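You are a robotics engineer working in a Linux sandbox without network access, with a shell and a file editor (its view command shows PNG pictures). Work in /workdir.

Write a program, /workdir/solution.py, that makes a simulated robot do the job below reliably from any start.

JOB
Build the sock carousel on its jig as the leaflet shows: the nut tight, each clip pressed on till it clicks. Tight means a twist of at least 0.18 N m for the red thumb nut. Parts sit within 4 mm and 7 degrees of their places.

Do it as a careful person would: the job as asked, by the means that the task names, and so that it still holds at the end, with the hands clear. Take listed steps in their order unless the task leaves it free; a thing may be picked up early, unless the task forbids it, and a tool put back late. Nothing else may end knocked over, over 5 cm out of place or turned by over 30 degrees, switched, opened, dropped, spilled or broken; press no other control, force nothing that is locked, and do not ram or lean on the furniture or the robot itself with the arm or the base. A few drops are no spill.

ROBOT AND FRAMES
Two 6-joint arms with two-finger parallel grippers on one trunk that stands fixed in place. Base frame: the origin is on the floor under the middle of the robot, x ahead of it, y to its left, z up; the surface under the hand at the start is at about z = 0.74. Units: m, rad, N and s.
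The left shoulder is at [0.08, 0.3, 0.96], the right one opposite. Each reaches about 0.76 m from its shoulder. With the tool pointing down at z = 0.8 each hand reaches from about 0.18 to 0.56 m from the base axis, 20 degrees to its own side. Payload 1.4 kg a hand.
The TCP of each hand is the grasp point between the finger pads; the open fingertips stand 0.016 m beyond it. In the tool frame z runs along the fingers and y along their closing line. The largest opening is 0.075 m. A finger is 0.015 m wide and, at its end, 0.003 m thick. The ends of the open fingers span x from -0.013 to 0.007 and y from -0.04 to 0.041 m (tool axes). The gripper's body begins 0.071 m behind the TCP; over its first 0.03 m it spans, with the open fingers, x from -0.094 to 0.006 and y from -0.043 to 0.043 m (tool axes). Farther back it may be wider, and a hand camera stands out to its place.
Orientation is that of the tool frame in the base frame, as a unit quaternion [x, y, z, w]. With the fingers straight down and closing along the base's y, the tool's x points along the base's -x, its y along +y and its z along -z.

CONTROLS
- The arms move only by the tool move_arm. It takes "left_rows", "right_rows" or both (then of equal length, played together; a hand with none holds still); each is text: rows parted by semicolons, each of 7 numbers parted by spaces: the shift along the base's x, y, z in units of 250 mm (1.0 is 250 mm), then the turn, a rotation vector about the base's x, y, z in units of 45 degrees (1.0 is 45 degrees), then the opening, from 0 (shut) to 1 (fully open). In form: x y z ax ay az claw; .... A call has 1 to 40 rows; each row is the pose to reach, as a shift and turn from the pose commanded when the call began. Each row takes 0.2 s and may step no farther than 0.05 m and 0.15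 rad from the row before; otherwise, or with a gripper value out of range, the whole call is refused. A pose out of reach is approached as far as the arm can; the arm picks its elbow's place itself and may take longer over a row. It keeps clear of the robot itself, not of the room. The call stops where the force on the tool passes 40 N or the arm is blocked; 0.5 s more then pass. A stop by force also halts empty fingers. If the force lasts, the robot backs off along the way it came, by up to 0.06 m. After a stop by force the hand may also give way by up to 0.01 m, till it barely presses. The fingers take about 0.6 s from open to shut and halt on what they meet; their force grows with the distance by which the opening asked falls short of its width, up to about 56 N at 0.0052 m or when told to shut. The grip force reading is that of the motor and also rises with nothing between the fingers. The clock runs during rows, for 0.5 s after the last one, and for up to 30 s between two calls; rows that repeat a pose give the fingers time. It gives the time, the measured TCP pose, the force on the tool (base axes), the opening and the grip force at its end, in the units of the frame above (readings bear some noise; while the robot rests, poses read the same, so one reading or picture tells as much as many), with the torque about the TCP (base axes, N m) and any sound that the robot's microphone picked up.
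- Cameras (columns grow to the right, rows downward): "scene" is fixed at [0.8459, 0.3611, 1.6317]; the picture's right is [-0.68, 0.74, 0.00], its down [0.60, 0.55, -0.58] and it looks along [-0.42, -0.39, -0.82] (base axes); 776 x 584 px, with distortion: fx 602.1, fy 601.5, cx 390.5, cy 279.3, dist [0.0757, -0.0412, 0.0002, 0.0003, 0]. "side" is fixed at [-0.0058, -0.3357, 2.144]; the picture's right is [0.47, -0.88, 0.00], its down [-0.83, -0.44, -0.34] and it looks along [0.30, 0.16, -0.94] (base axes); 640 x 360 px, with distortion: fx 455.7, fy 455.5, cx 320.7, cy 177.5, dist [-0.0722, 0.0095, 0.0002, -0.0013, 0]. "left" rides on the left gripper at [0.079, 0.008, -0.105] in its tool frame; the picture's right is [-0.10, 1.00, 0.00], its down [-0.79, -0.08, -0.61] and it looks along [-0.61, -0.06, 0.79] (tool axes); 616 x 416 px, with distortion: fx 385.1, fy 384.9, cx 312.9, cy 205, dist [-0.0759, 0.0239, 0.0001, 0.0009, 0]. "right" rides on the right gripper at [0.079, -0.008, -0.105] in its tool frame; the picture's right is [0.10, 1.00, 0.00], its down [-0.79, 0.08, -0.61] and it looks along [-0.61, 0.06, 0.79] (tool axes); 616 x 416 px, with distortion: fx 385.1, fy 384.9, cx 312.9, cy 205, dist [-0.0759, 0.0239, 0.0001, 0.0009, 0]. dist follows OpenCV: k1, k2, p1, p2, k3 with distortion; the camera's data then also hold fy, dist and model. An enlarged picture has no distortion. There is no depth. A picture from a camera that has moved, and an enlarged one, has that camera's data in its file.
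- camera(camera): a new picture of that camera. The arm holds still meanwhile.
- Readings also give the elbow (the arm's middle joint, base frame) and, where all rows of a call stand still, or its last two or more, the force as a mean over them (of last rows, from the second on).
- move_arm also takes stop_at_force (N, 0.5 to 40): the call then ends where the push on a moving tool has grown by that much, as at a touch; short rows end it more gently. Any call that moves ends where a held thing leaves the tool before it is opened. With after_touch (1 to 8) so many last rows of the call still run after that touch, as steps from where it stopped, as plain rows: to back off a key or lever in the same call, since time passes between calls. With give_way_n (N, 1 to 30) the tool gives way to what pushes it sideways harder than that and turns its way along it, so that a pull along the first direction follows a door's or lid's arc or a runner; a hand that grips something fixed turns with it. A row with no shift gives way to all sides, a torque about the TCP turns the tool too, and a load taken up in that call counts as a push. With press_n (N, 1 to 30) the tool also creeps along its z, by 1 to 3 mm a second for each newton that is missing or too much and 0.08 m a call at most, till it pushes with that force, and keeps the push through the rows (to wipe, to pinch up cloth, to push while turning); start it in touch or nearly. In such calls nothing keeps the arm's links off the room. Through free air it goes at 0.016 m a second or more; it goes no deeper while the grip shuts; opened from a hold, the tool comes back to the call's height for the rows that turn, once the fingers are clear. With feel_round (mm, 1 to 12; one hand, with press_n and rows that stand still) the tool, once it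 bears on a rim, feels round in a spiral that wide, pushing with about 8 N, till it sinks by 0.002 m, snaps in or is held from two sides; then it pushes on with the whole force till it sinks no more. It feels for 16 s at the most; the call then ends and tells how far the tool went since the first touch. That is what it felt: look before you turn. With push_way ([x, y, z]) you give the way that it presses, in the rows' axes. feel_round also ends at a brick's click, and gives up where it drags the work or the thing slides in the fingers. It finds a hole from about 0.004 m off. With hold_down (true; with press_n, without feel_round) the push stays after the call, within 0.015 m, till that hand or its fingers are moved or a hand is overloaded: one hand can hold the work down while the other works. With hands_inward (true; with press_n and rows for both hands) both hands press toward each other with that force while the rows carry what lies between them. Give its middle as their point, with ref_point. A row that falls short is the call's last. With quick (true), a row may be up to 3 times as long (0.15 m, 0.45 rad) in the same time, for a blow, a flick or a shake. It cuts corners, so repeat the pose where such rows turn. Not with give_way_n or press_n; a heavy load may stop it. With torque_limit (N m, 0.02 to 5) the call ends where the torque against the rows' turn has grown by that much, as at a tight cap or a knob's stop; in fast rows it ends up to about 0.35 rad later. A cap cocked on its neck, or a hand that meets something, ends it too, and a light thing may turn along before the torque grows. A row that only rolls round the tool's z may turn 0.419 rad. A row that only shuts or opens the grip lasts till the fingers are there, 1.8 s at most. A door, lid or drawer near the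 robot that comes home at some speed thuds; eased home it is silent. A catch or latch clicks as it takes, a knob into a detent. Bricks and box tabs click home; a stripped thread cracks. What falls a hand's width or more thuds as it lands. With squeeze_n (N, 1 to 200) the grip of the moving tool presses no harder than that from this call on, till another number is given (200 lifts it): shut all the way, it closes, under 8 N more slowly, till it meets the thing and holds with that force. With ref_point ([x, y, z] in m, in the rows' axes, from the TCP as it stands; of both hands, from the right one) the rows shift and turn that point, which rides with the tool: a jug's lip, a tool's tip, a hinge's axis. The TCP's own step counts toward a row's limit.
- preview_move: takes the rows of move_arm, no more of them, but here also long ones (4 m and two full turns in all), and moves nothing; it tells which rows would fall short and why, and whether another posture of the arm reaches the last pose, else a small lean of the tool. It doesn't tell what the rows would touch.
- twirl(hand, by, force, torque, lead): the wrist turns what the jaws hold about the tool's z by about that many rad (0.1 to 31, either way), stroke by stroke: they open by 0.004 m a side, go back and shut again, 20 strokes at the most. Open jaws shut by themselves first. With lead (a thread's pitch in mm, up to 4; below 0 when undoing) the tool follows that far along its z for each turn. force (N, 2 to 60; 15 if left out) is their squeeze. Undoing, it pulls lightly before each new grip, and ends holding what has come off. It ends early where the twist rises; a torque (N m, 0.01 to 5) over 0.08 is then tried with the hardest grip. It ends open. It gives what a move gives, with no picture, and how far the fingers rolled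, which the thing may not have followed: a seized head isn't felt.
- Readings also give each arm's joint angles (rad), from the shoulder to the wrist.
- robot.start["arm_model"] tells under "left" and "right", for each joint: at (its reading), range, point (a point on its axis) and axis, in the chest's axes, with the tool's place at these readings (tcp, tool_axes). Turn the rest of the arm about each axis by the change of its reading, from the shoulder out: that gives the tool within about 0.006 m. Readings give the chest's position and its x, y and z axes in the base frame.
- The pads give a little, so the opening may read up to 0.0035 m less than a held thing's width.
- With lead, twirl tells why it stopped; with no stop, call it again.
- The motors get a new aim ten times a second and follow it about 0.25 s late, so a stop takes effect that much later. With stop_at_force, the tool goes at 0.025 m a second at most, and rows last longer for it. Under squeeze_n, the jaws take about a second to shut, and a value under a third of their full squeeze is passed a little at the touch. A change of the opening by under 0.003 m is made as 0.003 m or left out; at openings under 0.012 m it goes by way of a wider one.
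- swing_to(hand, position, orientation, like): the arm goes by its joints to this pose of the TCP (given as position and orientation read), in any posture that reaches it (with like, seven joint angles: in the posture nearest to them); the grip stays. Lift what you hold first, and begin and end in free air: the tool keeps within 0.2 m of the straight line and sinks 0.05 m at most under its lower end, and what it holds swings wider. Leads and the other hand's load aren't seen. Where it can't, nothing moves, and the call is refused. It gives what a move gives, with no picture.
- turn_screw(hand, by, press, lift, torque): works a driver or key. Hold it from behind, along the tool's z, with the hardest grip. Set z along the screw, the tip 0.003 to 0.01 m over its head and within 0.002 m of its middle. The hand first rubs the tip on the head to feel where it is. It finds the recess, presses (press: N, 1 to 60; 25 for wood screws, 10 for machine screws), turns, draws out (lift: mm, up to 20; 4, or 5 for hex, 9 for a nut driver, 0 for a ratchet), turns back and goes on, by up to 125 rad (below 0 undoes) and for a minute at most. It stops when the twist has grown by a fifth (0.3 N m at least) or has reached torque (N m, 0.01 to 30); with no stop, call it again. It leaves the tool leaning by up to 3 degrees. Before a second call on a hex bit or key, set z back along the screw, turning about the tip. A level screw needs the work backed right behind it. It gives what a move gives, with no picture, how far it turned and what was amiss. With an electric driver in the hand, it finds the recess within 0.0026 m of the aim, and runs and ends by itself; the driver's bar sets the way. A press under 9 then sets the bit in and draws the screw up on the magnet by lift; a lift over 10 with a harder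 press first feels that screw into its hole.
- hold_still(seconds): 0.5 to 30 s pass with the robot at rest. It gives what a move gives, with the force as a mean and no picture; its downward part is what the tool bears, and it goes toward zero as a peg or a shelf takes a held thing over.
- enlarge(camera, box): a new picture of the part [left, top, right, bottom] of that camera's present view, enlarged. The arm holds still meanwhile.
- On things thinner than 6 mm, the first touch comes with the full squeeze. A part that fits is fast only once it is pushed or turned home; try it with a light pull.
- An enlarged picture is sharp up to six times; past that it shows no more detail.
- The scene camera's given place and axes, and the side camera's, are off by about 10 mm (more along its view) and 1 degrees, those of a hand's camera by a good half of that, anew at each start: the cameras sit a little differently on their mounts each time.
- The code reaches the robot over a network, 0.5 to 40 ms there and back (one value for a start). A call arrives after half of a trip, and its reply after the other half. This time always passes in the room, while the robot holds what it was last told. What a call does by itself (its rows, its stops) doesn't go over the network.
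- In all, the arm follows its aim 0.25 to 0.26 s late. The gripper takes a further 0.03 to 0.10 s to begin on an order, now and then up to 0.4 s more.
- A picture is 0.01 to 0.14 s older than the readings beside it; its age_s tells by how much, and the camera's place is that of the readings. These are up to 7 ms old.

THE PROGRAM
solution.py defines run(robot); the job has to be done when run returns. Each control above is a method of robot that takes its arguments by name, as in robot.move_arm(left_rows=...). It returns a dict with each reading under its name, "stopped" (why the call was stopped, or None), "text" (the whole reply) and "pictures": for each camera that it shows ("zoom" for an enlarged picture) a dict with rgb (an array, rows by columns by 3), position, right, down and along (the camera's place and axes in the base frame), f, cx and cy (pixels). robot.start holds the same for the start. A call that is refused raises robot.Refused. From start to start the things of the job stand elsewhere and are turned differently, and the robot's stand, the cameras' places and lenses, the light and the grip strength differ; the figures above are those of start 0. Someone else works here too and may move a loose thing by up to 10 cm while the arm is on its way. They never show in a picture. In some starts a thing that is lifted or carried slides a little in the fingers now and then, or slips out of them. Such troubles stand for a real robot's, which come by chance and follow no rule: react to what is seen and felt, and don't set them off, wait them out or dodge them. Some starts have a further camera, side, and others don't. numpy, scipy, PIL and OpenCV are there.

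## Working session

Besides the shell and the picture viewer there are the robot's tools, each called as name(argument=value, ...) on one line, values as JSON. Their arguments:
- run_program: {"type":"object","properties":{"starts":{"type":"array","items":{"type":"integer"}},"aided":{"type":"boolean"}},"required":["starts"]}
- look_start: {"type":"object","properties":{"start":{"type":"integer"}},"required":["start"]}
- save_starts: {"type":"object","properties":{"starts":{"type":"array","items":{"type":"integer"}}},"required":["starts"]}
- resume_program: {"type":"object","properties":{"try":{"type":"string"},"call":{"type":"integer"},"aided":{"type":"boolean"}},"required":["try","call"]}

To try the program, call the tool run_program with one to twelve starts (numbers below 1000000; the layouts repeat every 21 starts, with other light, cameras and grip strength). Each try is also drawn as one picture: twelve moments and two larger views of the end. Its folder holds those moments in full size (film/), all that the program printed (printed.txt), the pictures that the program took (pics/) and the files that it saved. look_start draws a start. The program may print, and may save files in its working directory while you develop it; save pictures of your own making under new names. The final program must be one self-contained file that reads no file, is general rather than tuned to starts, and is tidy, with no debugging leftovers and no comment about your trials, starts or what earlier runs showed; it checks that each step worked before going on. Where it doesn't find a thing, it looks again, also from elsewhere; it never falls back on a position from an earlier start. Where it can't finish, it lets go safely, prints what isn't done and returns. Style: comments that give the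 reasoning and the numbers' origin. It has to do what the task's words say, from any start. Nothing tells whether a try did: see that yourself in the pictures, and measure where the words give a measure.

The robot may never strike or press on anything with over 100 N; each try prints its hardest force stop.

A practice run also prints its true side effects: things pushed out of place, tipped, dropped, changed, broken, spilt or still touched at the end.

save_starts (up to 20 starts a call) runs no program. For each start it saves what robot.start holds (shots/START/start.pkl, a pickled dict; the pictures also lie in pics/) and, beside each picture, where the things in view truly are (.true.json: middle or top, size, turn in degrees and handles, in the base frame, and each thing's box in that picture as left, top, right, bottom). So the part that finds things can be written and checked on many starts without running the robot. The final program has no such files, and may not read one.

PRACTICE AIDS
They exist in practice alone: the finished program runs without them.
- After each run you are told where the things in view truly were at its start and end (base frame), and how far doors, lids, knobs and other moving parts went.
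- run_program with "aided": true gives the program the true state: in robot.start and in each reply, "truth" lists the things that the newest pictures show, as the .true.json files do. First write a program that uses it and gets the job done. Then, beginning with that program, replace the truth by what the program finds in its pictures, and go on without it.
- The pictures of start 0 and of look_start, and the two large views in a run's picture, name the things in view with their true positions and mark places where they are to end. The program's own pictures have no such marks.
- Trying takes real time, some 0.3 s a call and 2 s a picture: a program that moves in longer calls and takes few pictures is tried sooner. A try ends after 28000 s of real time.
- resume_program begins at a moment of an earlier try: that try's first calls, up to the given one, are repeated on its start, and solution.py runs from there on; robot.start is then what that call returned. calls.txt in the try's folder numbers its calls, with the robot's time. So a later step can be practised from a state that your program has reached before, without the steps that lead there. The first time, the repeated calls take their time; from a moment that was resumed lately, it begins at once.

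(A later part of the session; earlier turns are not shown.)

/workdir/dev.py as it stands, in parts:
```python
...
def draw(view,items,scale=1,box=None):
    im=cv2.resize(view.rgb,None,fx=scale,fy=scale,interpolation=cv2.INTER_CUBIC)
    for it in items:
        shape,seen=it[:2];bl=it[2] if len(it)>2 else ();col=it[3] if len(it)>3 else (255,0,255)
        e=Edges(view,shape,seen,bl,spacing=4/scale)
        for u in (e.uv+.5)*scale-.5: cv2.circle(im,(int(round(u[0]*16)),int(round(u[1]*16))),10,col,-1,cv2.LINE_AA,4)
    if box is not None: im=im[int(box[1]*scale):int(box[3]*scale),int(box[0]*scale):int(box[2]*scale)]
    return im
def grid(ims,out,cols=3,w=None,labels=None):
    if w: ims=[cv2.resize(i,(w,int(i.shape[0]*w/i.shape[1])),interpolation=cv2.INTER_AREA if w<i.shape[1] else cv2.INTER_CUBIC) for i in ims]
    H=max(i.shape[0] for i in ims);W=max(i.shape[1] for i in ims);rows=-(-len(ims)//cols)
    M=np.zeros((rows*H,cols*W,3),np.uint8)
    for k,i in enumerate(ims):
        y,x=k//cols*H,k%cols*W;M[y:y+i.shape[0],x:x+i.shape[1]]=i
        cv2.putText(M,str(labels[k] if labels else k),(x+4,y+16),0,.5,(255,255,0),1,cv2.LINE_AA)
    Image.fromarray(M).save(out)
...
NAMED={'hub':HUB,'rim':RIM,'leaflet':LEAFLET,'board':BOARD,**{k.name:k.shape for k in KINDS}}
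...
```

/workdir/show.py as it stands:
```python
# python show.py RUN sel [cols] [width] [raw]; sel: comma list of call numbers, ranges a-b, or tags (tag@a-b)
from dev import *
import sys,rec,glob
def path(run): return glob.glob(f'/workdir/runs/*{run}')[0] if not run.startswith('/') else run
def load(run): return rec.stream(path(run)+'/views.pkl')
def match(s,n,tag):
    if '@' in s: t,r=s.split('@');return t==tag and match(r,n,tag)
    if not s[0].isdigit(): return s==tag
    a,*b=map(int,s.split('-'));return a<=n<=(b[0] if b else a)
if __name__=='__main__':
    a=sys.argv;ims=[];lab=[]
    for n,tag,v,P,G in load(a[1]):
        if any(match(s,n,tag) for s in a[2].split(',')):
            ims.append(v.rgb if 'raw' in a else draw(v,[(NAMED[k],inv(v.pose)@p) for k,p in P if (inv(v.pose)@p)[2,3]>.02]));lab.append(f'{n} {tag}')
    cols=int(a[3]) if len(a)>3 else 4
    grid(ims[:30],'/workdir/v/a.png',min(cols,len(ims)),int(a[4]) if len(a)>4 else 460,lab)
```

run_program(starts=[21,22,23,24,25,26,27,28,29,30,31,32], aided=true)

```text
start 21: the program ran to its end; ended at 579 s after 409 calls; force stops 0; side effects: none; picture: runs/027_start21/film.png
truly, at the start (base frame, m): carousel arm middle [0.434, 0.199, 0.75], turned 5.0 degrees; carousel arm middle [0.537, 0.332, 0.75], turned -11.0 degrees; carousel arm middle [0.607, 0.035, 0.75], turned -87.0 degrees; carousel arm middle [0.379, 0.094, 0.75], turned -87.0 degrees; carousel arm middle [0.385, 0.268, 0.75], turned -34.0 degrees; clamp disc middle [0.618, 0.261, 0.746], turned 115.0 degrees; red thumb nut middle [0.516, 0.119, 0.748], turned 167.0 degrees; yellow sock clip middle [0.361, -0.33, 0.758], turned 73.0 degrees; yellow sock clip middle [0.316, -0.515, 0.746], turned -21.0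 degrees; yellow sock clip middle [0.406, -0.431, 0.758], turned 133.0 degrees; yellow sock clip middle [0.272, -0.455, 0.746], turned 54.0 degrees; yellow sock clip middle [0.526, -0.336, 0.758], turned -19.0 degrees; blue sock clip middle [0.477, -0.512, 0.748], turned -100.0 degrees; blue sock clip middle [0.453, -0.486, 0.748], turned 69.0 degrees; blue sock clip middle [0.354, -0.279, 0.748], turned 44.0 degrees; blue sock clip middle [0.611, -0.252, 0.748], turned -55.0 degrees
truly, at the end (base frame, m): carousel arm middle [0.424, -0.039, 0.836], turned 125.0 degrees; carousel arm middle [0.512, -0.043, 0.836], turned 53.0 degrees; carousel arm middle [0.392, -0.113, 0.836], turned -172.0 degrees; carousel arm middle [0.53, -0.139, 0.836], turned -33.0 degrees; carousel arm middle [0.451, -0.174, 0.836], turned -104.0 degrees; clamp disc middle [0.466, -0.1, 0.851], turned 85.0 degrees; red thumb nut middle [0.3, -0.162, 0.748], turned 158.0 degrees; yellow sock clip middle [0.361, -0.33, 0.758], turned 73.0 degrees; yellow sock clip middle [0.316, -0.515, 0.746], turned -21.0 degrees; yellow sock clip middle [0.406, -0.431, 0.758], turned 133.0 degrees; yellow sock clip middle [0.272, -0.455, 0.746], turned 54.0 degrees; yellow sock clip middle [0.526, -0.336, 0.758], turned -19.0 degrees; blue sock clip middle [0.477, -0.512, 0.748], turned -100.0 degrees; blue sock clip middle [0.453, -0.486, 0.748], turned 69.0 degrees; blue sock clip middle [0.354, -0.279, 0.748], turned 44.0 degrees; blue sock clip middle [0.611, -0.252, 0.748], turned -55.0 degrees
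  r = _umath_linalg.det(a, signature=signature)
CRASH LinAlgError('SVD did not converge')
[5, 1, 0, 0, 0] 409 calls, wall 1103 cpu 42 ["153 the arm doesn't go on"]

start 22: the program ran to its end; ended at 1825 s after 1241 calls; force stops 0; side effects: none; picture: runs/027_start22/film.png
truly, at the start (base frame, m): carousel arm middle [0.299, 0.226, 0.75], turned -39.0 degrees; carousel arm middle [0.486, 0.536, 0.75], turned 127.0 degrees; carousel arm middle [0.037, 0.61, 0.75], turned 163.0 degrees; carousel arm middle [0.275, 0.702, 0.75], turned -2.0 degrees; carousel arm middle [0.241, 0.398, 0.75], turned 52.0 degrees; clamp disc middle [0.325, 0.492, 0.746], turned 9.0 degrees; red thumb nut middle [0.174, 0.63, 0.748], turned -80.0 degrees; yellow sock clip middle [0.32, 0.157, 0.746], turned 45.0 degrees; yellow sock clip middle [0.444, 0.119, 0.746], turned 129.0 degrees; yellow sock clip middle [0.648, 0.155, 0.758], turned 91.0 degrees; yellow sock clip middle [0.673, 0.003, 0.746], turned 64.0 degrees; yellow sock clip middle [0.649, -0.022, 0.746], turned 89.0 degrees; blue sock clip middle [0.754, 0.178, 0.748], turned -78.0 degrees; blue sock clip middle [0.577, -0.083, 0.748], turned -170.0 degrees; blue sock clip middle [0.549, 0.139, 0.76], turned -60.0 degrees; blue sock clip middle [0.631, 0.372, 0.748], turned -133.0 degrees
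truly, at the end (base frame, m): carousel arm middle [0.368, 0.394, 0.83], turned 117.0 degrees; carousel arm middle [0.39, 0.254, 0.83], turned -97.0 degrees; carousel arm middle [0.453, 0.38, 0.83], turned 45.0 degrees; carousel arm middle [0.466, 0.292, 0.83], turned -27.0 degrees; carousel arm middle [0.327, 0.318, 0.83], turned -171.0 degrees; clamp disc middle [0.399, 0.328, 0.838], turned -19.0 degrees; red thumb nut middle [0.4, 0.327, 0.852], turned -130.0 degrees; yellow sock clip middle [0.464, 0.293, 0.856], turned 154.0 degrees; yellow sock clip middle [0.451, 0.378, 0.856], turned -135.0 degrees; yellow sock clip middle [0.39, 0.256, 0.856], turned 82.0 degrees; yellow sock clip middle [0.369, 0.392, 0.856], turned -64.0 degrees; yellow sock clip middle [0.329, 0.318, 0.856], turned 9.0 degrees; blue sock clip middle [0.486, 0.414, 0.86], turned -134.0 degrees; blue sock clip middle [0.508, 0.27, 0.86], turned 155.0 degrees; blue sock clip middle [0.346, 0.436, 0.86], turned -62.0 degrees; blue sock clip middle [0.384, 0.206, 0.86], turned 82.0 degrees
[5, 1, 1, 5, 5] 1241 calls, wall 3808 cpu 249 ["489 the yellow clip doesn't go on", "601 the fingers didn't close on the yellow clip", "695 the yellow clip doesn't go on", "876 the blue clip doesn't go on", "939 the blue clip doesn't go on"]

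start 23: the program ran to its end; ended at 2177 s after 1646 calls; force stops 0; side effects: none; picture: runs/027_start23/film.png
truly, at the start (base frame, m): carousel arm middle [0.364, 0.24, 0.75], turned 120.0 degrees; carousel arm middle [0.477, 0.269, 0.75], turned 130.0 degrees; carousel arm middle [0.332, 0.343, 0.75], turned -161.0 degrees; carousel arm middle [0.223, 0.476, 0.75], turned 22.0 degrees; carousel arm middle [0.417, 0.485, 0.75], turned 81.0 degrees; clamp disc middle [0.335, 0.455, 0.746], turned -21.0 degrees; red thumb nut middle [0.636, 0.311, 0.748], turned 156.0 degrees; yellow sock clip middle [0.434, -0.331, 0.747], turned -133.0 degrees; yellow sock clip middle [0.178, -0.096, 0.746], turned 103.0 degrees; yellow sock clip middle [0.504, -0.066, 0.746], turned 2.0 degrees; yellow sock clip middle [0.478, -0.247, 0.758], turned -16.0 degrees; yellow sock clip middle [0.327, -0.152, 0.746], turned 2.0 degrees; blue sock clip middle [0.382, -0.259, 0.76], turned -76.0 degrees; blue sock clip middle [0.316, -0.355, 0.748], turned -64.0 degrees; blue sock clip middle [0.178, -0.334, 0.748], turned 47.0 degrees; blue sock clip middle [0.526, -0.149, 0.748], turned -86.0 degrees
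truly, at the end (base frame, m): carousel arm middle [0.38, 0.121, 0.83], turned 79.0 degrees; carousel arm middle [0.438, 0.055, 0.83], turned 6.0 degrees; carousel arm middle [0.3, 0.086, 0.83], turned 150.0 degrees; carousel arm middle [0.309, 0.0, 0.83], turned -138.0 degrees; carousel arm middle [0.401, -0.016, 0.83], turned -57.0 degrees; clamp disc middle [0.364, 0.048, 0.838], turned -15.0 degrees; red thumb nut middle [0.364, 0.048, 0.852], turned -20.0 degrees; yellow sock clip middle [0.38, 0.119, 0.856], turned -101.0 degrees; yellow sock clip middle [0.31, 0.001, 0.856], turned 40.0 degrees; yellow sock clip middle [0.302, 0.085, 0.856], turned -30.0 degrees; yellow sock clip middle [0.435, 0.055, 0.856], turned -174.0 degrees; yellow sock clip middle [0.399, -0.014, 0.856], turned -60.0 degrees; blue sock clip middle [0.273, -0.032, 0.86], turned -142.0 degrees; blue sock clip middle [0.485, 0.061, 0.86], turned 8.0 degrees; blue sock clip middle [0.338, -0.031, 0.848], turned -78.0 degrees; blue sock clip middle [0.39, 0.168, 0.86], turned -103.0 degrees
CRASH Trouble("a blue clip doesn't click")
[5, 1, 1, 5, 4] 1646 calls, wall 4720 cpu 123 ["765 a blue clip doesn't click", "801 a blue clip doesn't click", "837 a blue clip doesn't click", "902 the blue clip doesn't go on", "941 a blue clip doesn't click", "974 a blue clip doesn't click", "1008 a blue clip doesn't click", "1112 the blue clip doesn't go on"]

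start 24: the program ran to its end; ended at 392 s after 254 calls; force stops 0; side effects: none; picture: runs/027_start24/film.png
truly, at the start (base frame, m): carousel arm middle [0.353, 0.239, 0.75], turned 179.0 degrees; carousel arm middle [0.322, 0.042, 0.75], turned -89.0 degrees; carousel arm middle [0.63, 0.099, 0.75], turned 32.0 degrees; carousel arm middle [0.431, 0.444, 0.75], turned 88.0 degrees; carousel arm middle [0.531, 0.481, 0.75], turned 40.0 degrees; clamp disc middle [0.48, 0.24, 0.746], turned -125.0 degrees; red thumb nut middle [0.677, 0.27, 0.748], turned -111.0 degrees; yellow sock clip middle [0.498, -0.13, 0.746], turned 21.0 degrees; yellow sock clip middle [0.331, -0.056, 0.746], turned 109.0 degrees; yellow sock clip middle [0.375, -0.332, 0.747], turned -1.0 degrees; yellow sock clip middle [0.426, -0.104, 0.746], turned 148.0 degrees; yellow sock clip middle [0.604, -0.195, 0.746], turned -87.0 degrees; blue sock clip middle [0.272, -0.07, 0.748], turned -94.0 degrees; blue sock clip middle [0.393, -0.237, 0.76], turned 52.0 degrees; blue sock clip middle [0.314, -0.217, 0.76], turned 144.0 degrees; blue sock clip middle [0.62, -0.07, 0.748], turned 178.0 degrees
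truly, at the end (base frame, m): carousel arm middle [0.404, 0.092, 0.83], turned 144.0 degrees; carousel arm middle [0.486, -0.022, 0.83], turned -72.0 degrees; carousel arm middle [0.67, 0.064, 0.75], turned 54.0 degrees; carousel arm middle [0.403, 0.007, 0.83], turned -145.0 degrees; carousel arm middle [0.486, 0.12, 0.83], turned 72.0 degrees; clamp disc middle [0.48, 0.24, 0.746], turned -125.0 degrees; red thumb nut middle [0.677, 0.27, 0.748], turned -111.0 degrees; yellow sock clip middle [0.498, -0.13, 0.746], turned 21.0 degrees; yellow sock clip middle [0.331, -0.056, 0.746], turned 109.0 degrees; yellow sock clip middle [0.375, -0.332, 0.747], turned -1.0 degrees; yellow sock clip middle [0.426, -0.104, 0.746], turned 148.0 degrees; yellow sock clip middle [0.604, -0.195, 0.746], turned -87.0 degrees; blue sock clip middle [0.272, -0.07, 0.748], turned -94.0 degrees; blue sock clip middle [0.393, -0.237, 0.76], turned 52.0 degrees; blue sock clip middle [0.314, -0.217, 0.76], turned 144.0 degrees; blue sock clip middle [0.62, -0.07, 0.748], turned 178.0 degrees
CRASH Trouble('no arm can be reached')
[4, 0, 0, 0, 0] 254 calls, wall 698 cpu 63 ["158 the fingers didn't close on the arm", '205 no arm can be reached', '208 no arm can be reached', "219 the fingers didn't close on the arm", '225 no arm can be reached', "235 the fingers didn't close on the arm", '238 no arm can be reached', '242 no arm can be reached']

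start 25: the program ran to its end; ended at 1378 s after 980 calls; force stops 0; side effects: none; picture: runs/027_start25/film.png
truly, at the start (base frame, m): carousel arm middle [0.449, 0.454, 0.75], turned -5.0 degrees; carousel arm middle [0.54, 0.573, 0.75], turned 8.0 degrees; carousel arm middle [0.301, 0.498, 0.75], turned 85.0 degrees; carousel arm middle [0.607, 0.346, 0.75], turned -97.0 degrees; carousel arm middle [0.333, 0.647, 0.75], turned 160.0 degrees; clamp disc middle [0.389, 0.518, 0.746], turned -77.0 degrees; red thumb nut middle [0.406, 0.779, 0.748], turned 77.0 degrees; yellow sock clip middle [0.583, -0.122, 0.746], turned 49.0 degrees; yellow sock clip middle [0.614, 0.047, 0.746], turned -18.0 degrees; yellow sock clip middle [0.413, -0.121, 0.746], turned 155.0 degrees; yellow sock clip middle [0.347, 0.168, 0.746], turned -179.0 degrees; yellow sock clip middle [0.506, -0.08, 0.746], turned -108.0 degrees; blue sock clip middle [0.471, 0.06, 0.76], turned -51.0 degrees; blue sock clip middle [0.291, 0.287, 0.748], turned 149.0 degrees; blue sock clip middle [0.542, 0.022, 0.76], turned -6.0 degrees; blue sock clip middle [0.255, 0.052, 0.748], turned -144.0 degrees
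truly, at the end (base frame, m): carousel arm middle [0.488, 0.369, 0.83], turned 72.0 degrees; carousel arm middle [0.489, 0.229, 0.83], turned -70.0 degrees; carousel arm middle [0.539, 0.297, 0.83], turned -1.0 degrees; carousel arm middle [0.405, 0.254, 0.83], turned -142.0 degrees; carousel arm middle [0.404, 0.341, 0.83], turned 147.0 degrees; clamp disc middle [0.465, 0.299, 0.838], turned -75.0 degrees; red thumb nut middle [0.464, 0.299, 0.852], turned -173.0 degrees; yellow sock clip middle [0.488, 0.231, 0.856], turned -72.0 degrees; yellow sock clip middle [0.407, 0.256, 0.856], turned -143.0 degrees; yellow sock clip middle [0.487, 0.367, 0.856], turned -109.0 degrees; yellow sock clip middle [0.406, 0.34, 0.856], turned -34.0 degrees; yellow sock clip middle [0.537, 0.298, 0.856], turned 179.0 degrees; blue sock clip middle [0.368, 0.225, 0.86], turned -142.0 degrees; blue sock clip middle [0.364, 0.367, 0.86], turned -35.0 degrees; blue sock clip middle [0.502, 0.415, 0.86], turned -107.0 degrees; blue sock clip middle [0.587, 0.297, 0.86], turned -2.0 degrees
[5, 1, 1, 5, 5] 980 calls, wall 2827 cpu 110 ['158 the arm was stopped: stopped in row 11 (left hand): the arm was blocked; the commanded pose is now the measured one', "540 the yellow clip doesn't go on"]

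start 26: the program ran to its end; ended at 1793 s after 1196 calls; force stops 1, the hardest at 40 N; side effects: none; picture: runs/027_start26/film.png
truly, at the start (base frame, m): carousel arm middle [0.366, 0.421, 0.75], turned -1.0 degrees; carousel arm middle [0.551, 0.193, 0.75], turned -22.0 degrees; carousel arm middle [0.578, 0.35, 0.75], turned -170.0 degrees; carousel arm middle [0.401, 0.307, 0.75], turned -99.0 degrees; carousel arm middle [0.397, 0.57, 0.75], turned -87.0 degrees; clamp disc middle [0.271, 0.346, 0.746], turned 104.0 degrees; red thumb nut middle [0.337, 0.339, 0.748], turned -106.0 degrees; yellow sock clip middle [0.36, -0.081, 0.746], turned 153.0 degrees; yellow sock clip middle [0.332, -0.329, 0.746], turned 134.0 degrees; yellow sock clip middle [0.438, -0.368, 0.746], turned -45.0 degrees; yellow sock clip middle [0.27, -0.232, 0.758], turned -112.0 degrees; yellow sock clip middle [0.572, -0.023, 0.746], turned 98.0 degrees; blue sock clip middle [0.322, -0.236, 0.76], turned 117.0 degrees; blue sock clip middle [0.235, -0.084, 0.748], turned -77.0 degrees; blue sock clip middle [0.244, -0.032, 0.748], turned 115.0 degrees; blue sock clip middle [0.453, -0.226, 0.76], turned -115.0 degrees
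truly, at the end (base frame, m): carousel arm middle [0.438, -0.018, 0.83], turned -72.0 degrees; carousel arm middle [0.49, 0.051, 0.83], turned 0.0 degrees; carousel arm middle [0.356, 0.096, 0.83], turned 144.0 degrees; carousel arm middle [0.354, 0.009, 0.83], turned -144.0 degrees; carousel arm middle [0.437, 0.123, 0.83], turned 73.0 degrees; clamp disc middle [0.415, 0.052, 0.838], turned 103.0 degrees; red thumb nut middle [0.415, 0.052, 0.852], turned -72.0 degrees; yellow sock clip middle [0.356, 0.01, 0.856], turned 37.0 degrees; yellow sock clip middle [0.437, -0.016, 0.856], turned 107.0 degrees; yellow sock clip middle [0.488, 0.051, 0.856], turned 0.0 degrees; yellow sock clip middle [0.357, 0.095, 0.856], turned -36.0 degrees; yellow sock clip middle [0.437, 0.12, 0.856], turned -107.0 degrees; blue sock clip middle [0.317, 0.124, 0.86], turned -35.0 degrees; blue sock clip middle [0.452, -0.064, 0.86], turned -74.0 degrees; blue sock clip middle [0.451, 0.168, 0.86], turned -107.0 degrees; blue sock clip middle [0.315, -0.019, 0.86], turned 36.0 degrees
[5, 1, 1, 5, 5] 1196 calls, wall 3958 cpu 292 ['447 the arm was stopped: stopped in row 2 (right hand): the force on the tool passed its limit at 40 N (the readings are from after the stop); the commanded pose is now the measured one', "867 the blue clip doesn't go on", "940 the blue clip doesn't go on", "986 a blue clip couldn't be fetched", "1115 a blue clip doesn't click", "1152 a blue clip doesn't click"]

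start 27: the program ran to its end; ended at 1119 s after 604 calls; force stops 0; side effects: none; picture: runs/027_start27/film.png
truly, at the start (base frame, m): carousel arm middle [0.564, 0.272, 0.75], turned 154.0 degrees; carousel arm middle [0.552, 0.403, 0.75], turned -118.0 degrees; carousel arm middle [0.325, 0.319, 0.75], turned -6.0 degrees; carousel arm middle [0.305, 0.094, 0.75], turned -115.0 degrees; carousel arm middle [0.397, 0.437, 0.75], turned 69.0 degrees; clamp disc middle [0.398, 0.218, 0.746], turned 21.0 degrees; red thumb nut middle [0.48, 0.464, 0.748], turned -80.0 degrees; yellow sock clip middle [0.363, -0.277, 0.758], turned 142.0 degrees; yellow sock clip middle [0.461, -0.244, 0.758], turned -89.0 degrees; yellow sock clip middle [0.372, -0.339, 0.758], turned -68.0 degrees; yellow sock clip middle [0.543, -0.347, 0.758], turned 71.0 degrees; yellow sock clip middle [0.414, -0.163, 0.746], turned -18.0 degrees; blue sock clip middle [0.313, -0.371, 0.754], turned -91.0 degrees; blue sock clip middle [0.609, -0.057, 0.748], turned 164.0 degrees; blue sock clip middle [0.432, -0.386, 0.748], turned 62.0 degrees; blue sock clip middle [0.532, -0.403, 0.748], turned 48.0 degrees
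truly, at the end (base frame, m): carousel arm middle [0.403, 0.04, 0.83], turned 145.0 degrees; carousel arm middle [0.537, 0.001, 0.83], turned 4.0 degrees; carousel arm middle [0.403, -0.046, 0.83], turned -145.0 degrees; carousel arm middle [0.485, 0.068, 0.83], turned 73.0 degrees; carousel arm middle [0.486, -0.073, 0.83], turned -72.0 degrees; clamp disc middle [0.463, -0.002, 0.838], turned 22.0 degrees; red thumb nut middle [0.463, -0.002, 0.859], turned -170.0 degrees; yellow sock clip middle [0.363, -0.277, 0.758], turned 142.0 degrees; yellow sock clip middle [0.461, -0.244, 0.758], turned -89.0 degrees; yellow sock clip middle [0.372, -0.339, 0.758], turned -68.0 degrees; yellow sock clip middle [0.543, -0.347, 0.758], turned 71.0 degrees; yellow sock clip middle [0.414, -0.163, 0.746], turned -18.0 degrees; blue sock clip middle [0.313, -0.371, 0.754], turned -91.0 degrees; blue sock clip middle [0.609, -0.057, 0.748], turned 164.0 degrees; blue sock clip middle [0.432, -0.386, 0.748], turned 62.0 degrees; blue sock clip middle [0.532, -0.403, 0.748], turned 48.0 degrees
CRASH Trouble('no thumb nut can be reached')
[5, 1, 0, 0, 0] 604 calls, wall 1928 cpu 177 ["306 the nut doesn't take hold", "482 a thumb nut couldn't be fetched", '501 no thumb nut can be reached', '524 no thumb nut can be reached', '541 no thumb nut can be reached', '554 no thumb nut can be reached', '556 no thumb nut can be reached', '560 no thumb nut can be reached']

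start 28: the program ran to its end; ended at 955 s after 700 calls; force stops 0; side effects: none; picture: runs/027_start28/film.png
truly, at the start (base frame, m): carousel arm middle [0.339, 0.269, 0.75], turned 84.0 degrees; carousel arm middle [0.618, -0.052, 0.75], turned -73.0 degrees; carousel arm middle [0.454, 0.229, 0.75], turned 106.0 degrees; carousel arm middle [0.463, 0.116, 0.75], turned -18.0 degrees; carousel arm middle [0.598, 0.259, 0.75], turned 174.0 degrees; clamp disc middle [0.328, 0.033, 0.746], turned 74.0 degrees; red thumb nut middle [0.502, 0.344, 0.748], turned 20.0 degrees; yellow sock clip middle [0.302, -0.446, 0.758], turned 37.0 degrees; yellow sock clip middle [0.273, -0.369, 0.746], turned 141.0 degrees; yellow sock clip middle [0.527, -0.438, 0.758], turned 48.0 degrees; yellow sock clip middle [0.384, -0.262, 0.746], turned 173.0 degrees; yellow sock clip middle [0.453, -0.305, 0.746], turned 179.0 degrees; blue sock clip middle [0.376, -0.521, 0.748], turned 107.0 degrees; blue sock clip middle [0.5, -0.399, 0.76], turned 162.0 degrees; blue sock clip middle [0.636, -0.373, 0.748], turned -28.0 degrees; blue sock clip middle [0.483, -0.451, 0.759], turned 48.0 degrees
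truly, at the end (base frame, m): carousel arm middle [0.539, -0.102, 0.83], turned -1.0 degrees; carousel arm middle [0.404, -0.144, 0.83], turned -144.0 degrees; carousel arm middle [0.488, -0.03, 0.83], turned 72.0 degrees; carousel arm middle [0.485, -0.172, 0.83], turned -73.0 degrees; carousel arm middle [0.404, -0.057, 0.83], turned 145.0 degrees; clamp disc middle [0.463, -0.101, 0.838], turned 64.0 degrees; red thumb nut middle [0.456, -0.058, 0.82], turned -90.0 degrees; yellow sock clip middle [0.302, -0.446, 0.758], turned 37.0 degrees; yellow sock clip middle [0.273, -0.369, 0.746], turned 141.0 degrees; yellow sock clip middle [0.527, -0.438, 0.758], turned 48.0 degrees; yellow sock clip middle [0.384, -0.262, 0.746], turned 173.0 degrees; yellow sock clip middle [0.453, -0.305, 0.746], turned 179.0 degrees; blue sock clip middle [0.376, -0.521, 0.748], turned 107.0 degrees; blue sock clip middle [0.5, -0.399, 0.76], turned 162.0 degrees; blue sock clip middle [0.636, -0.373, 0.748], turned -28.0 degrees; blue sock clip middle [0.483, -0.451, 0.759], turned 48.0 degrees
CRASH Trouble("the nut doesn't take hold")
[5, 1, 0, 0, 0] 700 calls, wall 1952 cpu 67 ["166 the arm doesn't go on", "242 the arm doesn't go on", '419 the thumb nut slipped out of the fingers', "434 the fingers didn't close on the thumb nut", "443 the fingers didn't close on the thumb nut", "477 the fingers didn't close on the thumb nut", "493 the fingers didn't close on the thumb nut", "501 the fingers didn't close on the thumb nut"]

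start 29: the program ran to its end; ended at 1327 s after 945 calls; force stops 0; side effects: none; picture: runs/027_start29/film.png
truly, at the start (base frame, m): carousel arm middle [0.599, -0.073, 0.75], turned 110.0 degrees; carousel arm middle [0.4, 0.026, 0.75], turned 161.0 degrees; carousel arm middle [0.497, 0.251, 0.75], turned -163.0 degrees; carousel arm middle [0.558, 0.32, 0.75], turned -14.0 degrees; carousel arm middle [0.315, 0.177, 0.75], turned -1.0 degrees; clamp disc middle [0.577, 0.084, 0.746], turned -14.0 degrees; red thumb nut middle [0.232, 0.064, 0.748], turned -62.0 degrees; yellow sock clip middle [0.284, -0.078, 0.746], turned -123.0 degrees; yellow sock clip middle [0.47, -0.41, 0.758], turned 14.0 degrees; yellow sock clip middle [0.241, -0.339, 0.746], turned 85.0 degrees; yellow sock clip middle [0.355, -0.282, 0.746], turned 136.0 degrees; yellow sock clip middle [0.527, -0.567, 0.746], turned -173.0 degrees; blue sock clip middle [0.221, -0.284, 0.748], turned 100.0 degrees; blue sock clip middle [0.366, -0.414, 0.76], turned 73.0 degrees; blue sock clip middle [0.515, -0.424, 0.76], turned 180.0 degrees; blue sock clip middle [0.585, -0.237, 0.748], turned -88.0 degrees
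truly, at the end (base frame, m): carousel arm middle [0.355, -0.193, 0.83], turned -143.0 degrees; carousel arm middle [0.438, -0.219, 0.83], turned -71.0 degrees; carousel arm middle [0.353, -0.106, 0.83], turned 146.0 degrees; carousel arm middle [0.488, -0.148, 0.83], turned 2.0 degrees; carousel arm middle [0.438, -0.078, 0.83], turned 72.0 degrees; clamp disc middle [0.414, -0.149, 0.838], turned -20.0 degrees; red thumb nut middle [0.414, -0.149, 0.852], turned -7.0 degrees; yellow sock clip middle [0.437, -0.217, 0.856], turned 110.0 degrees; yellow sock clip middle [0.437, -0.08, 0.856], turned 72.0 degrees; yellow sock clip middle [0.356, -0.192, 0.856], turned 38.0 degrees; yellow sock clip middle [0.355, -0.107, 0.856], turned -34.0 degrees; yellow sock clip middle [0.486, -0.148, 0.856], turned 1.0 degrees; blue sock clip middle [0.453, -0.264, 0.86], turned 108.0 degrees; blue sock clip middle [0.317, -0.222, 0.86], turned 35.0 degrees; blue sock clip middle [0.453, -0.033, 0.86], turned -108.0 degrees; blue sock clip middle [0.313, -0.08, 0.86], turned -34.0 degrees
[5, 1, 1, 5, 5] 945 calls, wall 2806 cpu 115 ["161 the arm doesn't go on", '738 the blue clip slipped out of the fingers']

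start 30: the program ran to its end; ended at 1808 s after 1242 calls; force stops 0; side effects: none; picture: runs/027_start30/film.png
truly, at the start (base frame, m): carousel arm middle [0.566, 0.144, 0.75], turned 49.0 degrees; carousel arm middle [0.301, 0.451, 0.75], turned -176.0 degrees; carousel arm middle [0.285, 0.278, 0.75], turned -159.0 degrees; carousel arm middle [0.515, 0.357, 0.75], turned -179.0 degrees; carousel arm middle [0.273, 0.169, 0.75], turned 124.0 degrees; clamp disc middle [0.38, 0.184, 0.746], turned -144.0 degrees; red thumb nut middle [0.389, 0.3, 0.748], turned -123.0 degrees; yellow sock clip middle [0.37, -0.261, 0.758], turned -12.0 degrees; yellow sock clip middle [0.52, -0.191, 0.746], turned -105.0 degrees; yellow sock clip middle [0.229, 0.018, 0.746], turned -119.0 degrees; yellow sock clip middle [0.257, -0.387, 0.746], turned -13.0 degrees; yellow sock clip middle [0.552, -0.339, 0.753], turned -2.0 degrees; blue sock clip middle [0.364, -0.15, 0.748], turned 175.0 degrees; blue sock clip middle [0.47, -0.178, 0.748], turned -97.0 degrees; blue sock clip middle [0.248, -0.12, 0.748], turned 10.0 degrees; blue sock clip middle [0.246, -0.203, 0.753], turned 109.0 degrees
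truly, at the end (base frame, m): carousel arm middle [0.488, -0.004, 0.83], turned -2.0 degrees; carousel arm middle [0.352, 0.041, 0.83], turned 147.0 degrees; carousel arm middle [0.44, 0.068, 0.83], turned 69.0 degrees; carousel arm middle [0.355, -0.047, 0.83], turned -141.0 degrees; carousel arm middle [0.438, -0.071, 0.83], turned -70.0 degrees; clamp disc middle [0.414, -0.001, 0.838], turned -143.0 degrees; red thumb nut middle [0.413, -0.001, 0.852], turned -54.0 degrees; yellow sock clip middle [0.437, -0.069, 0.856], turned -70.0 degrees; yellow sock clip middle [0.356, -0.045, 0.856], turned 40.0 degrees; yellow sock clip middle [0.354, 0.04, 0.856], turned 148.0 degrees; yellow sock clip middle [0.486, -0.004, 0.856], turned 177.0 degrees; yellow sock clip middle [0.439, 0.066, 0.856], turned -110.0 degrees; blue sock clip middle [0.318, -0.077, 0.86], turned 39.0 degrees; blue sock clip middle [0.457, 0.113, 0.86], turned -110.0 degrees; blue sock clip middle [0.312, 0.067, 0.86], turned -35.0 degrees; blue sock clip middle [0.454, -0.116, 0.86], turned -71.0 degrees
[5, 1, 1, 5, 5] 1242 calls, wall 3617 cpu 166 ["126 a arm couldn't be fetched", "279 a arm couldn't be fetched", "376 the left arm can't reach a pose", "1080 the blue clip doesn't go on", "1153 the blue clip doesn't go on"]

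start 31: the program ran to its end; ended at 1881 s after 1269 calls; force stops 0; side effects: none; picture: runs/027_start31/film.png
truly, at the start (base frame, m): carousel arm middle [0.52, 0.45, 0.75], turned 16.0 degrees; carousel arm middle [0.597, 0.15, 0.75], turned -77.0 degrees; carousel arm middle [0.293, 0.261, 0.75], turned 167.0 degrees; carousel arm middle [0.465, 0.291, 0.75], turned 134.0 degrees; carousel arm middle [0.259, 0.023, 0.75], turned -80.0 degrees; clamp disc middle [0.523, 0.187, 0.746], turned 122.0 degrees; red thumb nut middle [0.275, 0.173, 0.748], turned -100.0 degrees; yellow sock clip middle [0.226, -0.306, 0.746], turned 120.0 degrees; yellow sock clip middle [0.344, -0.153, 0.746], turned 163.0 degrees; yellow sock clip middle [0.242, -0.401, 0.746], turned 58.0 degrees; yellow sock clip middle [0.606, -0.281, 0.746], turned -143.0 degrees; yellow sock clip middle [0.371, -0.27, 0.758], turned 47.0 degrees; blue sock clip middle [0.434, -0.185, 0.748], turned 106.0 degrees; blue sock clip middle [0.381, -0.394, 0.748], turned 37.0 degrees; blue sock clip middle [0.606, -0.056, 0.748], turned -52.0 degrees; blue sock clip middle [0.511, -0.374, 0.748], turned -5.0 degrees
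truly, at the end (base frame, m): carousel arm middle [0.364, -0.052, 0.83], turned -130.0 degrees; carousel arm middle [0.489, 0.005, 0.83], turned 2.0 degrees; carousel arm middle [0.43, 0.074, 0.83], turned 79.0 degrees; carousel arm middle [0.352, 0.044, 0.83], turned 146.0 degrees; carousel arm middle [0.449, -0.063, 0.83], turned -59.0 degrees; clamp disc middle [0.414, 0.001, 0.838], turned 65.0 degrees; red thumb nut middle [0.414, 0.002, 0.852], turned 7.0 degrees; yellow sock clip middle [0.226, -0.306, 0.746], turned 120.0 degrees; yellow sock clip middle [0.354, 0.043, 0.856], turned -35.0 degrees; yellow sock clip middle [0.242, -0.401, 0.746], turned 58.0 degrees; yellow sock clip middle [0.459, -0.52, 0.764], turned 0.0 degrees; yellow sock clip middle [0.429, 0.072, 0.856], turned -102.0 degrees; blue sock clip middle [0.434, -0.185, 0.748], turned 106.0 degrees; blue sock clip middle [0.381, -0.394, 0.748], turned 37.0 degrees; blue sock clip middle [0.606, -0.056, 0.748], turned -52.0 degrees; blue sock clip middle [0.511, -0.374, 0.748], turned -5.0 degrees
CRASH Trouble("a yellow clip doesn't click")
[5, 1, 1, 2, 0] 1269 calls, wall 3840 cpu 158 ["227 the nut doesn't take hold", "292 the fingers didn't close on the thumb nut", "315 the fingers didn't close on the thumb nut", "353 the fingers didn't close on the thumb nut", "396 the fingers didn't close on the thumb nut", "407 the fingers didn't close on the thumb nut", "491 the fingers didn't close on the thumb nut", "504 the fingers didn't close on the thumb nut"]

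start 32: the program ran to its end; ended at 1458 s after 1001 calls; force stops 0; side effects: none; picture: runs/027_start32/film.png
truly, at the start (base frame, m): carousel arm middle [0.317, -0.023, 0.75], turned -113.0 degrees; carousel arm middle [0.407, 0.561, 0.75], turned -6.0 degrees; carousel arm middle [0.631, 0.19, 0.75], turned 21.0 degrees; carousel arm middle [0.473, 0.427, 0.75], turned 164.0 degrees; carousel arm middle [0.346, 0.47, 0.75], turned -98.0 degrees; clamp disc middle [0.493, 0.334, 0.746], turned -8.0 degrees; red thumb nut middle [0.349, 0.304, 0.748], turned 135.0 degrees; yellow sock clip middle [0.547, -0.302, 0.746], turned -163.0 degrees; yellow sock clip middle [0.319, 0.102, 0.746], turned 30.0 degrees; yellow sock clip middle [0.622, -0.127, 0.746], turned -7.0 degrees; yellow sock clip middle [0.28, -0.119, 0.747], turned 112.0 degrees; yellow sock clip middle [0.352, -0.318, 0.746], turned -158.0 degrees; blue sock clip middle [0.304, -0.269, 0.748], turned -172.0 degrees; blue sock clip middle [0.413, -0.192, 0.76], turned -120.0 degrees; blue sock clip middle [0.41, -0.127, 0.759], turned -157.0 degrees; blue sock clip middle [0.521, -0.15, 0.76], turned -35.0 degrees
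truly, at the end (base frame, m): carousel arm middle [0.488, 0.031, 0.83], turned -70.0 degrees; carousel arm middle [0.489, 0.172, 0.83], turned 72.0 degrees; carousel arm middle [0.538, 0.101, 0.83], turned 1.0 degrees; carousel arm middle [0.404, 0.057, 0.83], turned -143.0 degrees; carousel arm middle [0.405, 0.145, 0.83], turned 145.0 degrees; clamp disc middle [0.464, 0.101, 0.838], turned -7.0 degrees; red thumb nut middle [0.464, 0.102, 0.852], turned -180.0 degrees; yellow sock clip middle [0.487, 0.033, 0.856], turned -71.0 degrees; yellow sock clip middle [0.406, 0.144, 0.856], turned -35.0 degrees; yellow sock clip middle [0.488, 0.17, 0.856], turned -108.0 degrees; yellow sock clip middle [0.406, 0.058, 0.856], turned -143.0 degrees; yellow sock clip middle [0.536, 0.101, 0.856], turned 0.0 degrees; blue sock clip middle [0.586, 0.101, 0.86], turned 0.0 degrees; blue sock clip middle [0.504, -0.014, 0.86], turned -72.0 degrees; blue sock clip middle [0.365, 0.172, 0.86], turned -34.0 degrees; blue sock clip middle [0.504, 0.217, 0.86], turned -106.0 degrees
[5, 1, 1, 5, 5] 1001 calls, wall 2957 cpu 171 ["481 a yellow clip doesn't click"]
```

```bash
cd /workdir
for s in 21 27 28 31; do echo == $s; awk '/step thumb nut/{f=1} f' runs/027_start$s/trace.txt | grep -vE " (seen|pin) " | cut -c1-175 | head -${N:-17}; done
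```

```text
== 21
338 step thumb nut sim 484 wall 863 cpu 38
338 plan thumb nut False 0.767 left [12.  0.  0.] [ 0.   2.6 22.6] 0.044 [518.3 120.  747.6] [380.  40. 740.]
345 take [-0.1  0.   0.3 -0.9 -2.7 -2.6] 0.026 55.9 [ 5.9 -0.3  0.1]
348 held 0.61 0.61 [ 0.5 -0.2  0.6  0.3 -0.3  0.6] 25.7 0.0
352 set [ 1.7 -1.2 -1.4 -0.3 -0.4 -0.3] -7.0 [-0.4  1.1  3.6]
355 plan thumb nut True 0.014 right [0. 0. 0.] [-0.4  0.4 22. ] 0.044 [380.  40. 748.] [465.  -98.9 853. ]
363 take [ 1.2  0.6  0.5  7.9 -4.7  3.2] 0.025 56.1 [0.  1.2 1.5]
368 held 0.53 0.53 [ 1.3  0.   1.3 -0.2  0.6  0.3] 25.0 0.0
368 target 0.32 216 [ 0.1 -2.  -0.6] [0.1 0.1]
374 held 0.55 0.55 [ 1.1 -0.  -0.2 -0.3  3.3  0.2] 25.0 0.0
374 target 0.3 201 [1.6 0.9 0.3] [0.1 0.1]
374 start [-2.5 -0.   0. ] [ 0.1 -2.  -3.3] [ -0.1   1.9  -0.    2.5  -3.2 160.6] [4.  0.4 2.6]
380 held 0.51 0.51 [-0.5  0.   0.1 -0.5 -3.5  0. ] 24.6 0.0
380 target 0.17 214 [-2.9  0.7  1.9] [0.1 0.1]
386 held 0.53 0.53 [ 0.1  0.1 -0.2 -0.6  0.1 -0.1] 24.6 0.0
386 target 0.19 107 [-0.6  3.5 -2.5] [0.1 0.2]
386 start [-0.5  6.4  0. ] [0.  0.  7.4] [ -7.6  16.3   0.9  -7.8   1.1 161.4] [2.4 1.  4.6]
== 27
245 step thumb nut sim 385 wall 682 cpu 28
245 plan thumb nut False 0.635 left [0. 0. 0.] [-0.2  0.4 22. ] 0.044 [476.6 468.8 748.3] [300. -40. 740.]
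253 take [ 1.3  0.2  0.6 -1.4 -4.1 -5.3] 0.025 54.5 [-0.4  0.4 -0.2]
257 held 0.5 0.5 [ 0.6  0.3  0.2 -1.   2.8  0.2] 25.0 0.0
260 set [ 0.3 -2.1 -0.3  0.1 -0.1 -0.3] -3.5 [-0.3  0.2  2.6]
262 plan thumb nut True 0.635 right [0. 0. 0.] [ 0.3  0.4 22. ] 0.044 [300. -40. 748.] [464.4   1.5 853. ]
272 take [-0.7 -0.6 -0.9 -5.6  2.  -2.5] 0.027 54.0 [1.9 1.2 0. ]
277 held 0.64 0.64 [-0.5  0.  -0.2 -0.4 -0.4  0.1] 26.7 0.0
277 target 0.23 205 [ 0.8  0.2 -0.4] [0.1 0.1]
283 held 0.71 0.71 [-0.   0.   0.  -0.1  0.1 -0.1] 26.7 0.0
283 target 0.34 211 [2.9 1.6 0.2] [0.1 0.1]
283 start [-0.1  1.8  0. ] [ 0.8  0.2 -1.8] [  3.    0.9   4.4   0.9  -0.9 -47.5] [-4.6 -5.7 -1.7]
288 stroke 0.1 -48 [ 4.1  1.3  7.7  1.1 -1.6 -0. ] [-7.7 -6.4  1.2] [ 8. -7.  6.] 26.7
294 stroke 0.3 -48 [ 3.9  0.7  7.7  1.  -1.6 -0. ] [-5.7 -3.9  2.5] [ 1. 25.  6.] 26.5
299 stroke 0.4 -49 [ 7.   4.5 11.8  2.  -2.6 -0. ] [-14.9 -14.    1.7] [ 83. -32.   9.] 26.2
306 TROUBLE the nut doesn't take hold
306 step thumb nut sim 469 wall 872 cpu 30
== 28
409 step thumb nut sim 544 wall 1067 cpu 43
409 plan thumb nut False 0.0 left [0. 0. 0.] [-0.1  0.5 22. ] 0.044 [501.7 345.1 748. ] [ 300. -120.  740.]
417 take [ 0.2  1.   0.6 -0.1 -1.2  2.4] 0.027 53.6 [-1.2 -0.1  1.4]
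419   ! stopped in row 10 (left hand): the held thing left the tool; the commanded pose is now the measured one thud
419 TROUBLE the thumb nut slipped out of the fingers
419 step thumb nut sim 560 wall 1095 cpu 45
425 plan thumb nut False 0.003 left [0. 0. 0.] [ 0.4 -0.4 22. ] 0.044 [491.5 229.9 747.8] [ 300. -120.  740.]
432 take [ 0.8 -1.2  1.3 -2.7 -6.3 -1.1] 0.015 54.4 [0.8 0.1 0. ]
434 TROUBLE the fingers didn't close on the thumb nut
434 step thumb nut sim 576 wall 1125 cpu 47
434 plan thumb nut False 0.0 left [0. 0. 0.] [-0.  -0.5 22. ] 0.044 [491.9 226.4 746. ] [340. 120. 740.]
441 take [ 2.5  0.   1.2 -1.2 -6.9  2. ] 0.01 54.4 [0.9 0.1 0.4]
443 TROUBLE the fingers didn't close on the thumb nut
443 step thumb nut sim 584 wall 1141 cpu 48
443 plan thumb nut False 0.0 left [0. 0. 0.] [ 0.4  0.4 22. ] 0.044 [481.9 227.7 748. ] [340.  40. 740.]
448 plan thumb nut False 0.0 left [0. 0. 0.] [ 0.   0.5 22. ] 0.044 [484.7 240.9 748. ] [300. -80. 740.]
453 plan thumb nut False 0.115 left [0. 0. 0.] [ 0.4  0.3 22. ] 0.044 [479.2 242.7 747.9] [340.  40. 740.]
== 31
201 step thumb nut sim 317 wall 536 cpu 30
201 plan thumb nut True 0.174 left [0. 0. 0.] [-0.3 -0.4 22. ] 0.044 [273.8 174.3 747.7] [414.4   0.3 853. ]
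208 take [-0.7  1.1  0.   1.4  4.1  7. ] 0.025 60.0 [0.1 0.3 1. ]
214 held 0.61 0.61 [-0.8  0.2 -0.3 -0.1  0.1 -0.5] 25.2 0.0
214 target 0.28 231 [-0.4 -2.4 -1.5] [0.1 0.1]
220 held 0.76 0.76 [-0.1  0.   0.1  0.   0.  -0.3] 25.2 0.0
220 target 0.25 217 [-0.3 -1.2  0. ] [0.1 0.1]
220 start [-1.3 -2.   0. ] [-0.4 -2.4 -1.7] [ -0.7  -1.   -0.6   0.2  -0.3 -91.4] [-7.   5.   0.9]
227 TROUBLE the nut doesn't take hold
227 step thumb nut sim 351 wall 612 cpu 31
229 plan thumb nut False 0.78 left [-6.  0. 16.] [-0.3  0.5 21. ] 0.046 [409.1 -27.8 828.2] [260. 120. 740.]
233 plan thumb nut True 0.075 right [0. 0. 0.] [ 0.3 -0.4 22. ] 0.044 [426.2 -31.4 828.7] [414.4   0.3 853. ]
237 plan thumb nut False 0.177 right [-18.   0.   0.] [ 0.  -2.6 23.2] 0.044 [415.  -31.1 829.2] [ 460. -560.  740.]
268 plan thumb nut True 0.348 right [0. 0. 0.] [ 0.5 -0.1 22. ] 0.04 [397.8 -51.6 828. ] [414.4   0.3 853. ]
276 plan thumb nut False 0.369 right [12.  0.  0.] [ 0.7 -2.5 22.6] 0.044 [418.8 -29.6 828.3] [ 420. -520.  740.]
280 plan thumb nut False 0.699 right [ 0.  0. 16.] [ 0.2 -0.4 21. ] 0.046 [411.1 -27.2 828.3] [ 500. -480.  740.]
283 plan thumb nut False 0.702 right [ 6.  0. 16.] [ 1.1 -1.1 20.9] 0.046 [421.2 -19.2 828.4] [ 500. -160.  740.]
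```

```bash
cd /workdir && for s in 21 22 23 25 26 27 28 29 30 31 32; do awk -v s=$s '/step thumb nut/{f=1} /step yellow/{f=0} f&&/ (target|start) /{print s,$0}' runs/027_start$s/trace.txt | grep -vE " (seen|pin) " | cut -c1-135 | head -3; done; cat > nv.py <<'E'
from show import *
ims=[];lab=[]
for s in sys.argv[2:]:
    run=f'{sys.argv[1]}_start{s}';k=0
    for n,tag,v,P,G in load(run):
        if tag=='target' and any(g[1]=='thumb nut' for g in G.values()):
            ims.append(draw(v,[(NAMED[k],inv(v.pose)@p) for k,p in P]));lab.append(f'{s} {n}');k+=1
            if k==2: break
grid(ims,'v/a.png',4,430,lab)
E
python nv.py 027 21 27 31 22 25 26
```

```text
21 368 target 0.32 216 [ 0.1 -2.  -0.6] [0.1 0.1]
21 374 target 0.3 201 [1.6 0.9 0.3] [0.1 0.1]
21 374 start [-2.5 -0.   0. ] [ 0.1 -2.  -3.3] [ -0.1   1.9  -0.    2.5  -3.2 160.6] [4.  0.4 2.6]
22 259 target 0.22 240 [ 4.1 -0.3 -1. ] [0.1 0.1]
22 265 target 0.32 216 [ 4.  -0.6  0.5] [0.1 0.1]
22 265 start [-0.6  1.4  0. ] [ 4.1 -0.3 -1.6] [ -0.5   0.2  -1.1  -0.5   0.2 160.5] [ 0.8  1.1 -0.2]
23 254 target 0.35 232 [-0.5 -0.8 -0.5] [0.1 0.1]
23 258 target 0.18 210 [ 0.2  0.2 -0.2] [0.1 0.1]
23 258 start [-0.1 -1.2  0. ] [-0.5 -0.8 -1.9] [  0.   -0.9  -1.2  -1.4  -0.2 160.8] [0.2 1.  2.3]
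25 235 target 0.33 195 [ 2.1 -0.2 -0.7] [0.1 0.1]
25 241 target 0.36 206 [ 1.7 -0.   0.1] [0.1 0.1]
25 241 start [0.3 1.2 0. ] [ 2.1 -0.2 -1.2] [ -0.1   1.1  -0.6   0.5  -0.5 161.2] [ 5.4 -0.9  3.3]
26 231 target 0.29 221 [ 1.6 -1.3 -0.6] [0.1 0.1]
26 237 target 0.31 198 [ 2.2 -2.6  0.7] [0.1 0.1]
26 237 start [-0.8  2.   0. ] [ 1.6 -1.3 -1.9] [ -0.8  -0.4  -0.8  -0.3   0.5 160.8] [ 3.5 -3.7  3.9]
27 277 target 0.23 205 [ 0.8  0.2 -0.4] [0.1 0.1]
27 283 target 0.34 211 [2.9 1.6 0.2] [0.1 0.1]
27 283 start [-0.1  1.8  0. ] [ 0.8  0.2 -1.8] [  3.    0.9   4.4   0.9  -0.9 -47.5] [-4.6 -5.7 -1.7]
28 512 target 0.45 218 [0.3 0.9 0. ] [0.  0.1]
28 518 target 0.33 196 [-0.9  1.7 -1.1] [0.1 0.1]
28 518 start [2.7 2.  0. ] [ 0.3  0.9 -1.3] [  1.5   2.9  -1.2  -2.2   1.8 160.2] [-3.5 -1.9  1. ]
29 325 target 0.45 233 [ 1.2 -0.5 -0.7] [0.  0.1]
29 330 target 0.38 220 [ 0.2 -0.8  0.5] [0.1 0.1]
29 330 start [0.6 1.3 0. ] [ 1.2 -0.5 -2. ] [  0.5   0.   -1.   -0.6  -0.5 161.5] [-1.4 -0.5  4.2]
30 394 target 0.28 218 [-0.3 -1.6 -0.9] [0.1 0.1]
30 400 target 0.27 216 [-0.5 -2.8  0.8] [0.1 0.1]
30 400 start [0.4 1.2 0. ] [-0.3 -1.6 -2.3] [   1.1   -0.7   -0.2   -0.2   -1.1 -103.4] [ 5.6 -4.6  3.7]
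31 214 target 0.28 231 [-0.4 -2.4 -1.5] [0.1 0.1]
31 220 target 0.25 217 [-0.3 -1.2  0. ] [0.1 0.1]
31 220 start [-1.3 -2.   0. ] [-0.4 -2.4 -1.7] [ -0.7  -1.   -0.6   0.2  -0.3 -91.4] [-7.   5.   0.9]
32 249 target 0.23 220 [ 1.8 -1.3 -0.6] [0.1 0.1]
32 255 target 0.39 215 [ 0.4 -1.8  0.9] [0.1 0.1]
32 255 start [1.6 1.4 0. ] [ 1.8 -1.3 -1.4] [ -0.1  -0.   -0.9  -0.2   0.5 160.2] [ 4.  -3.1  4.1]
```

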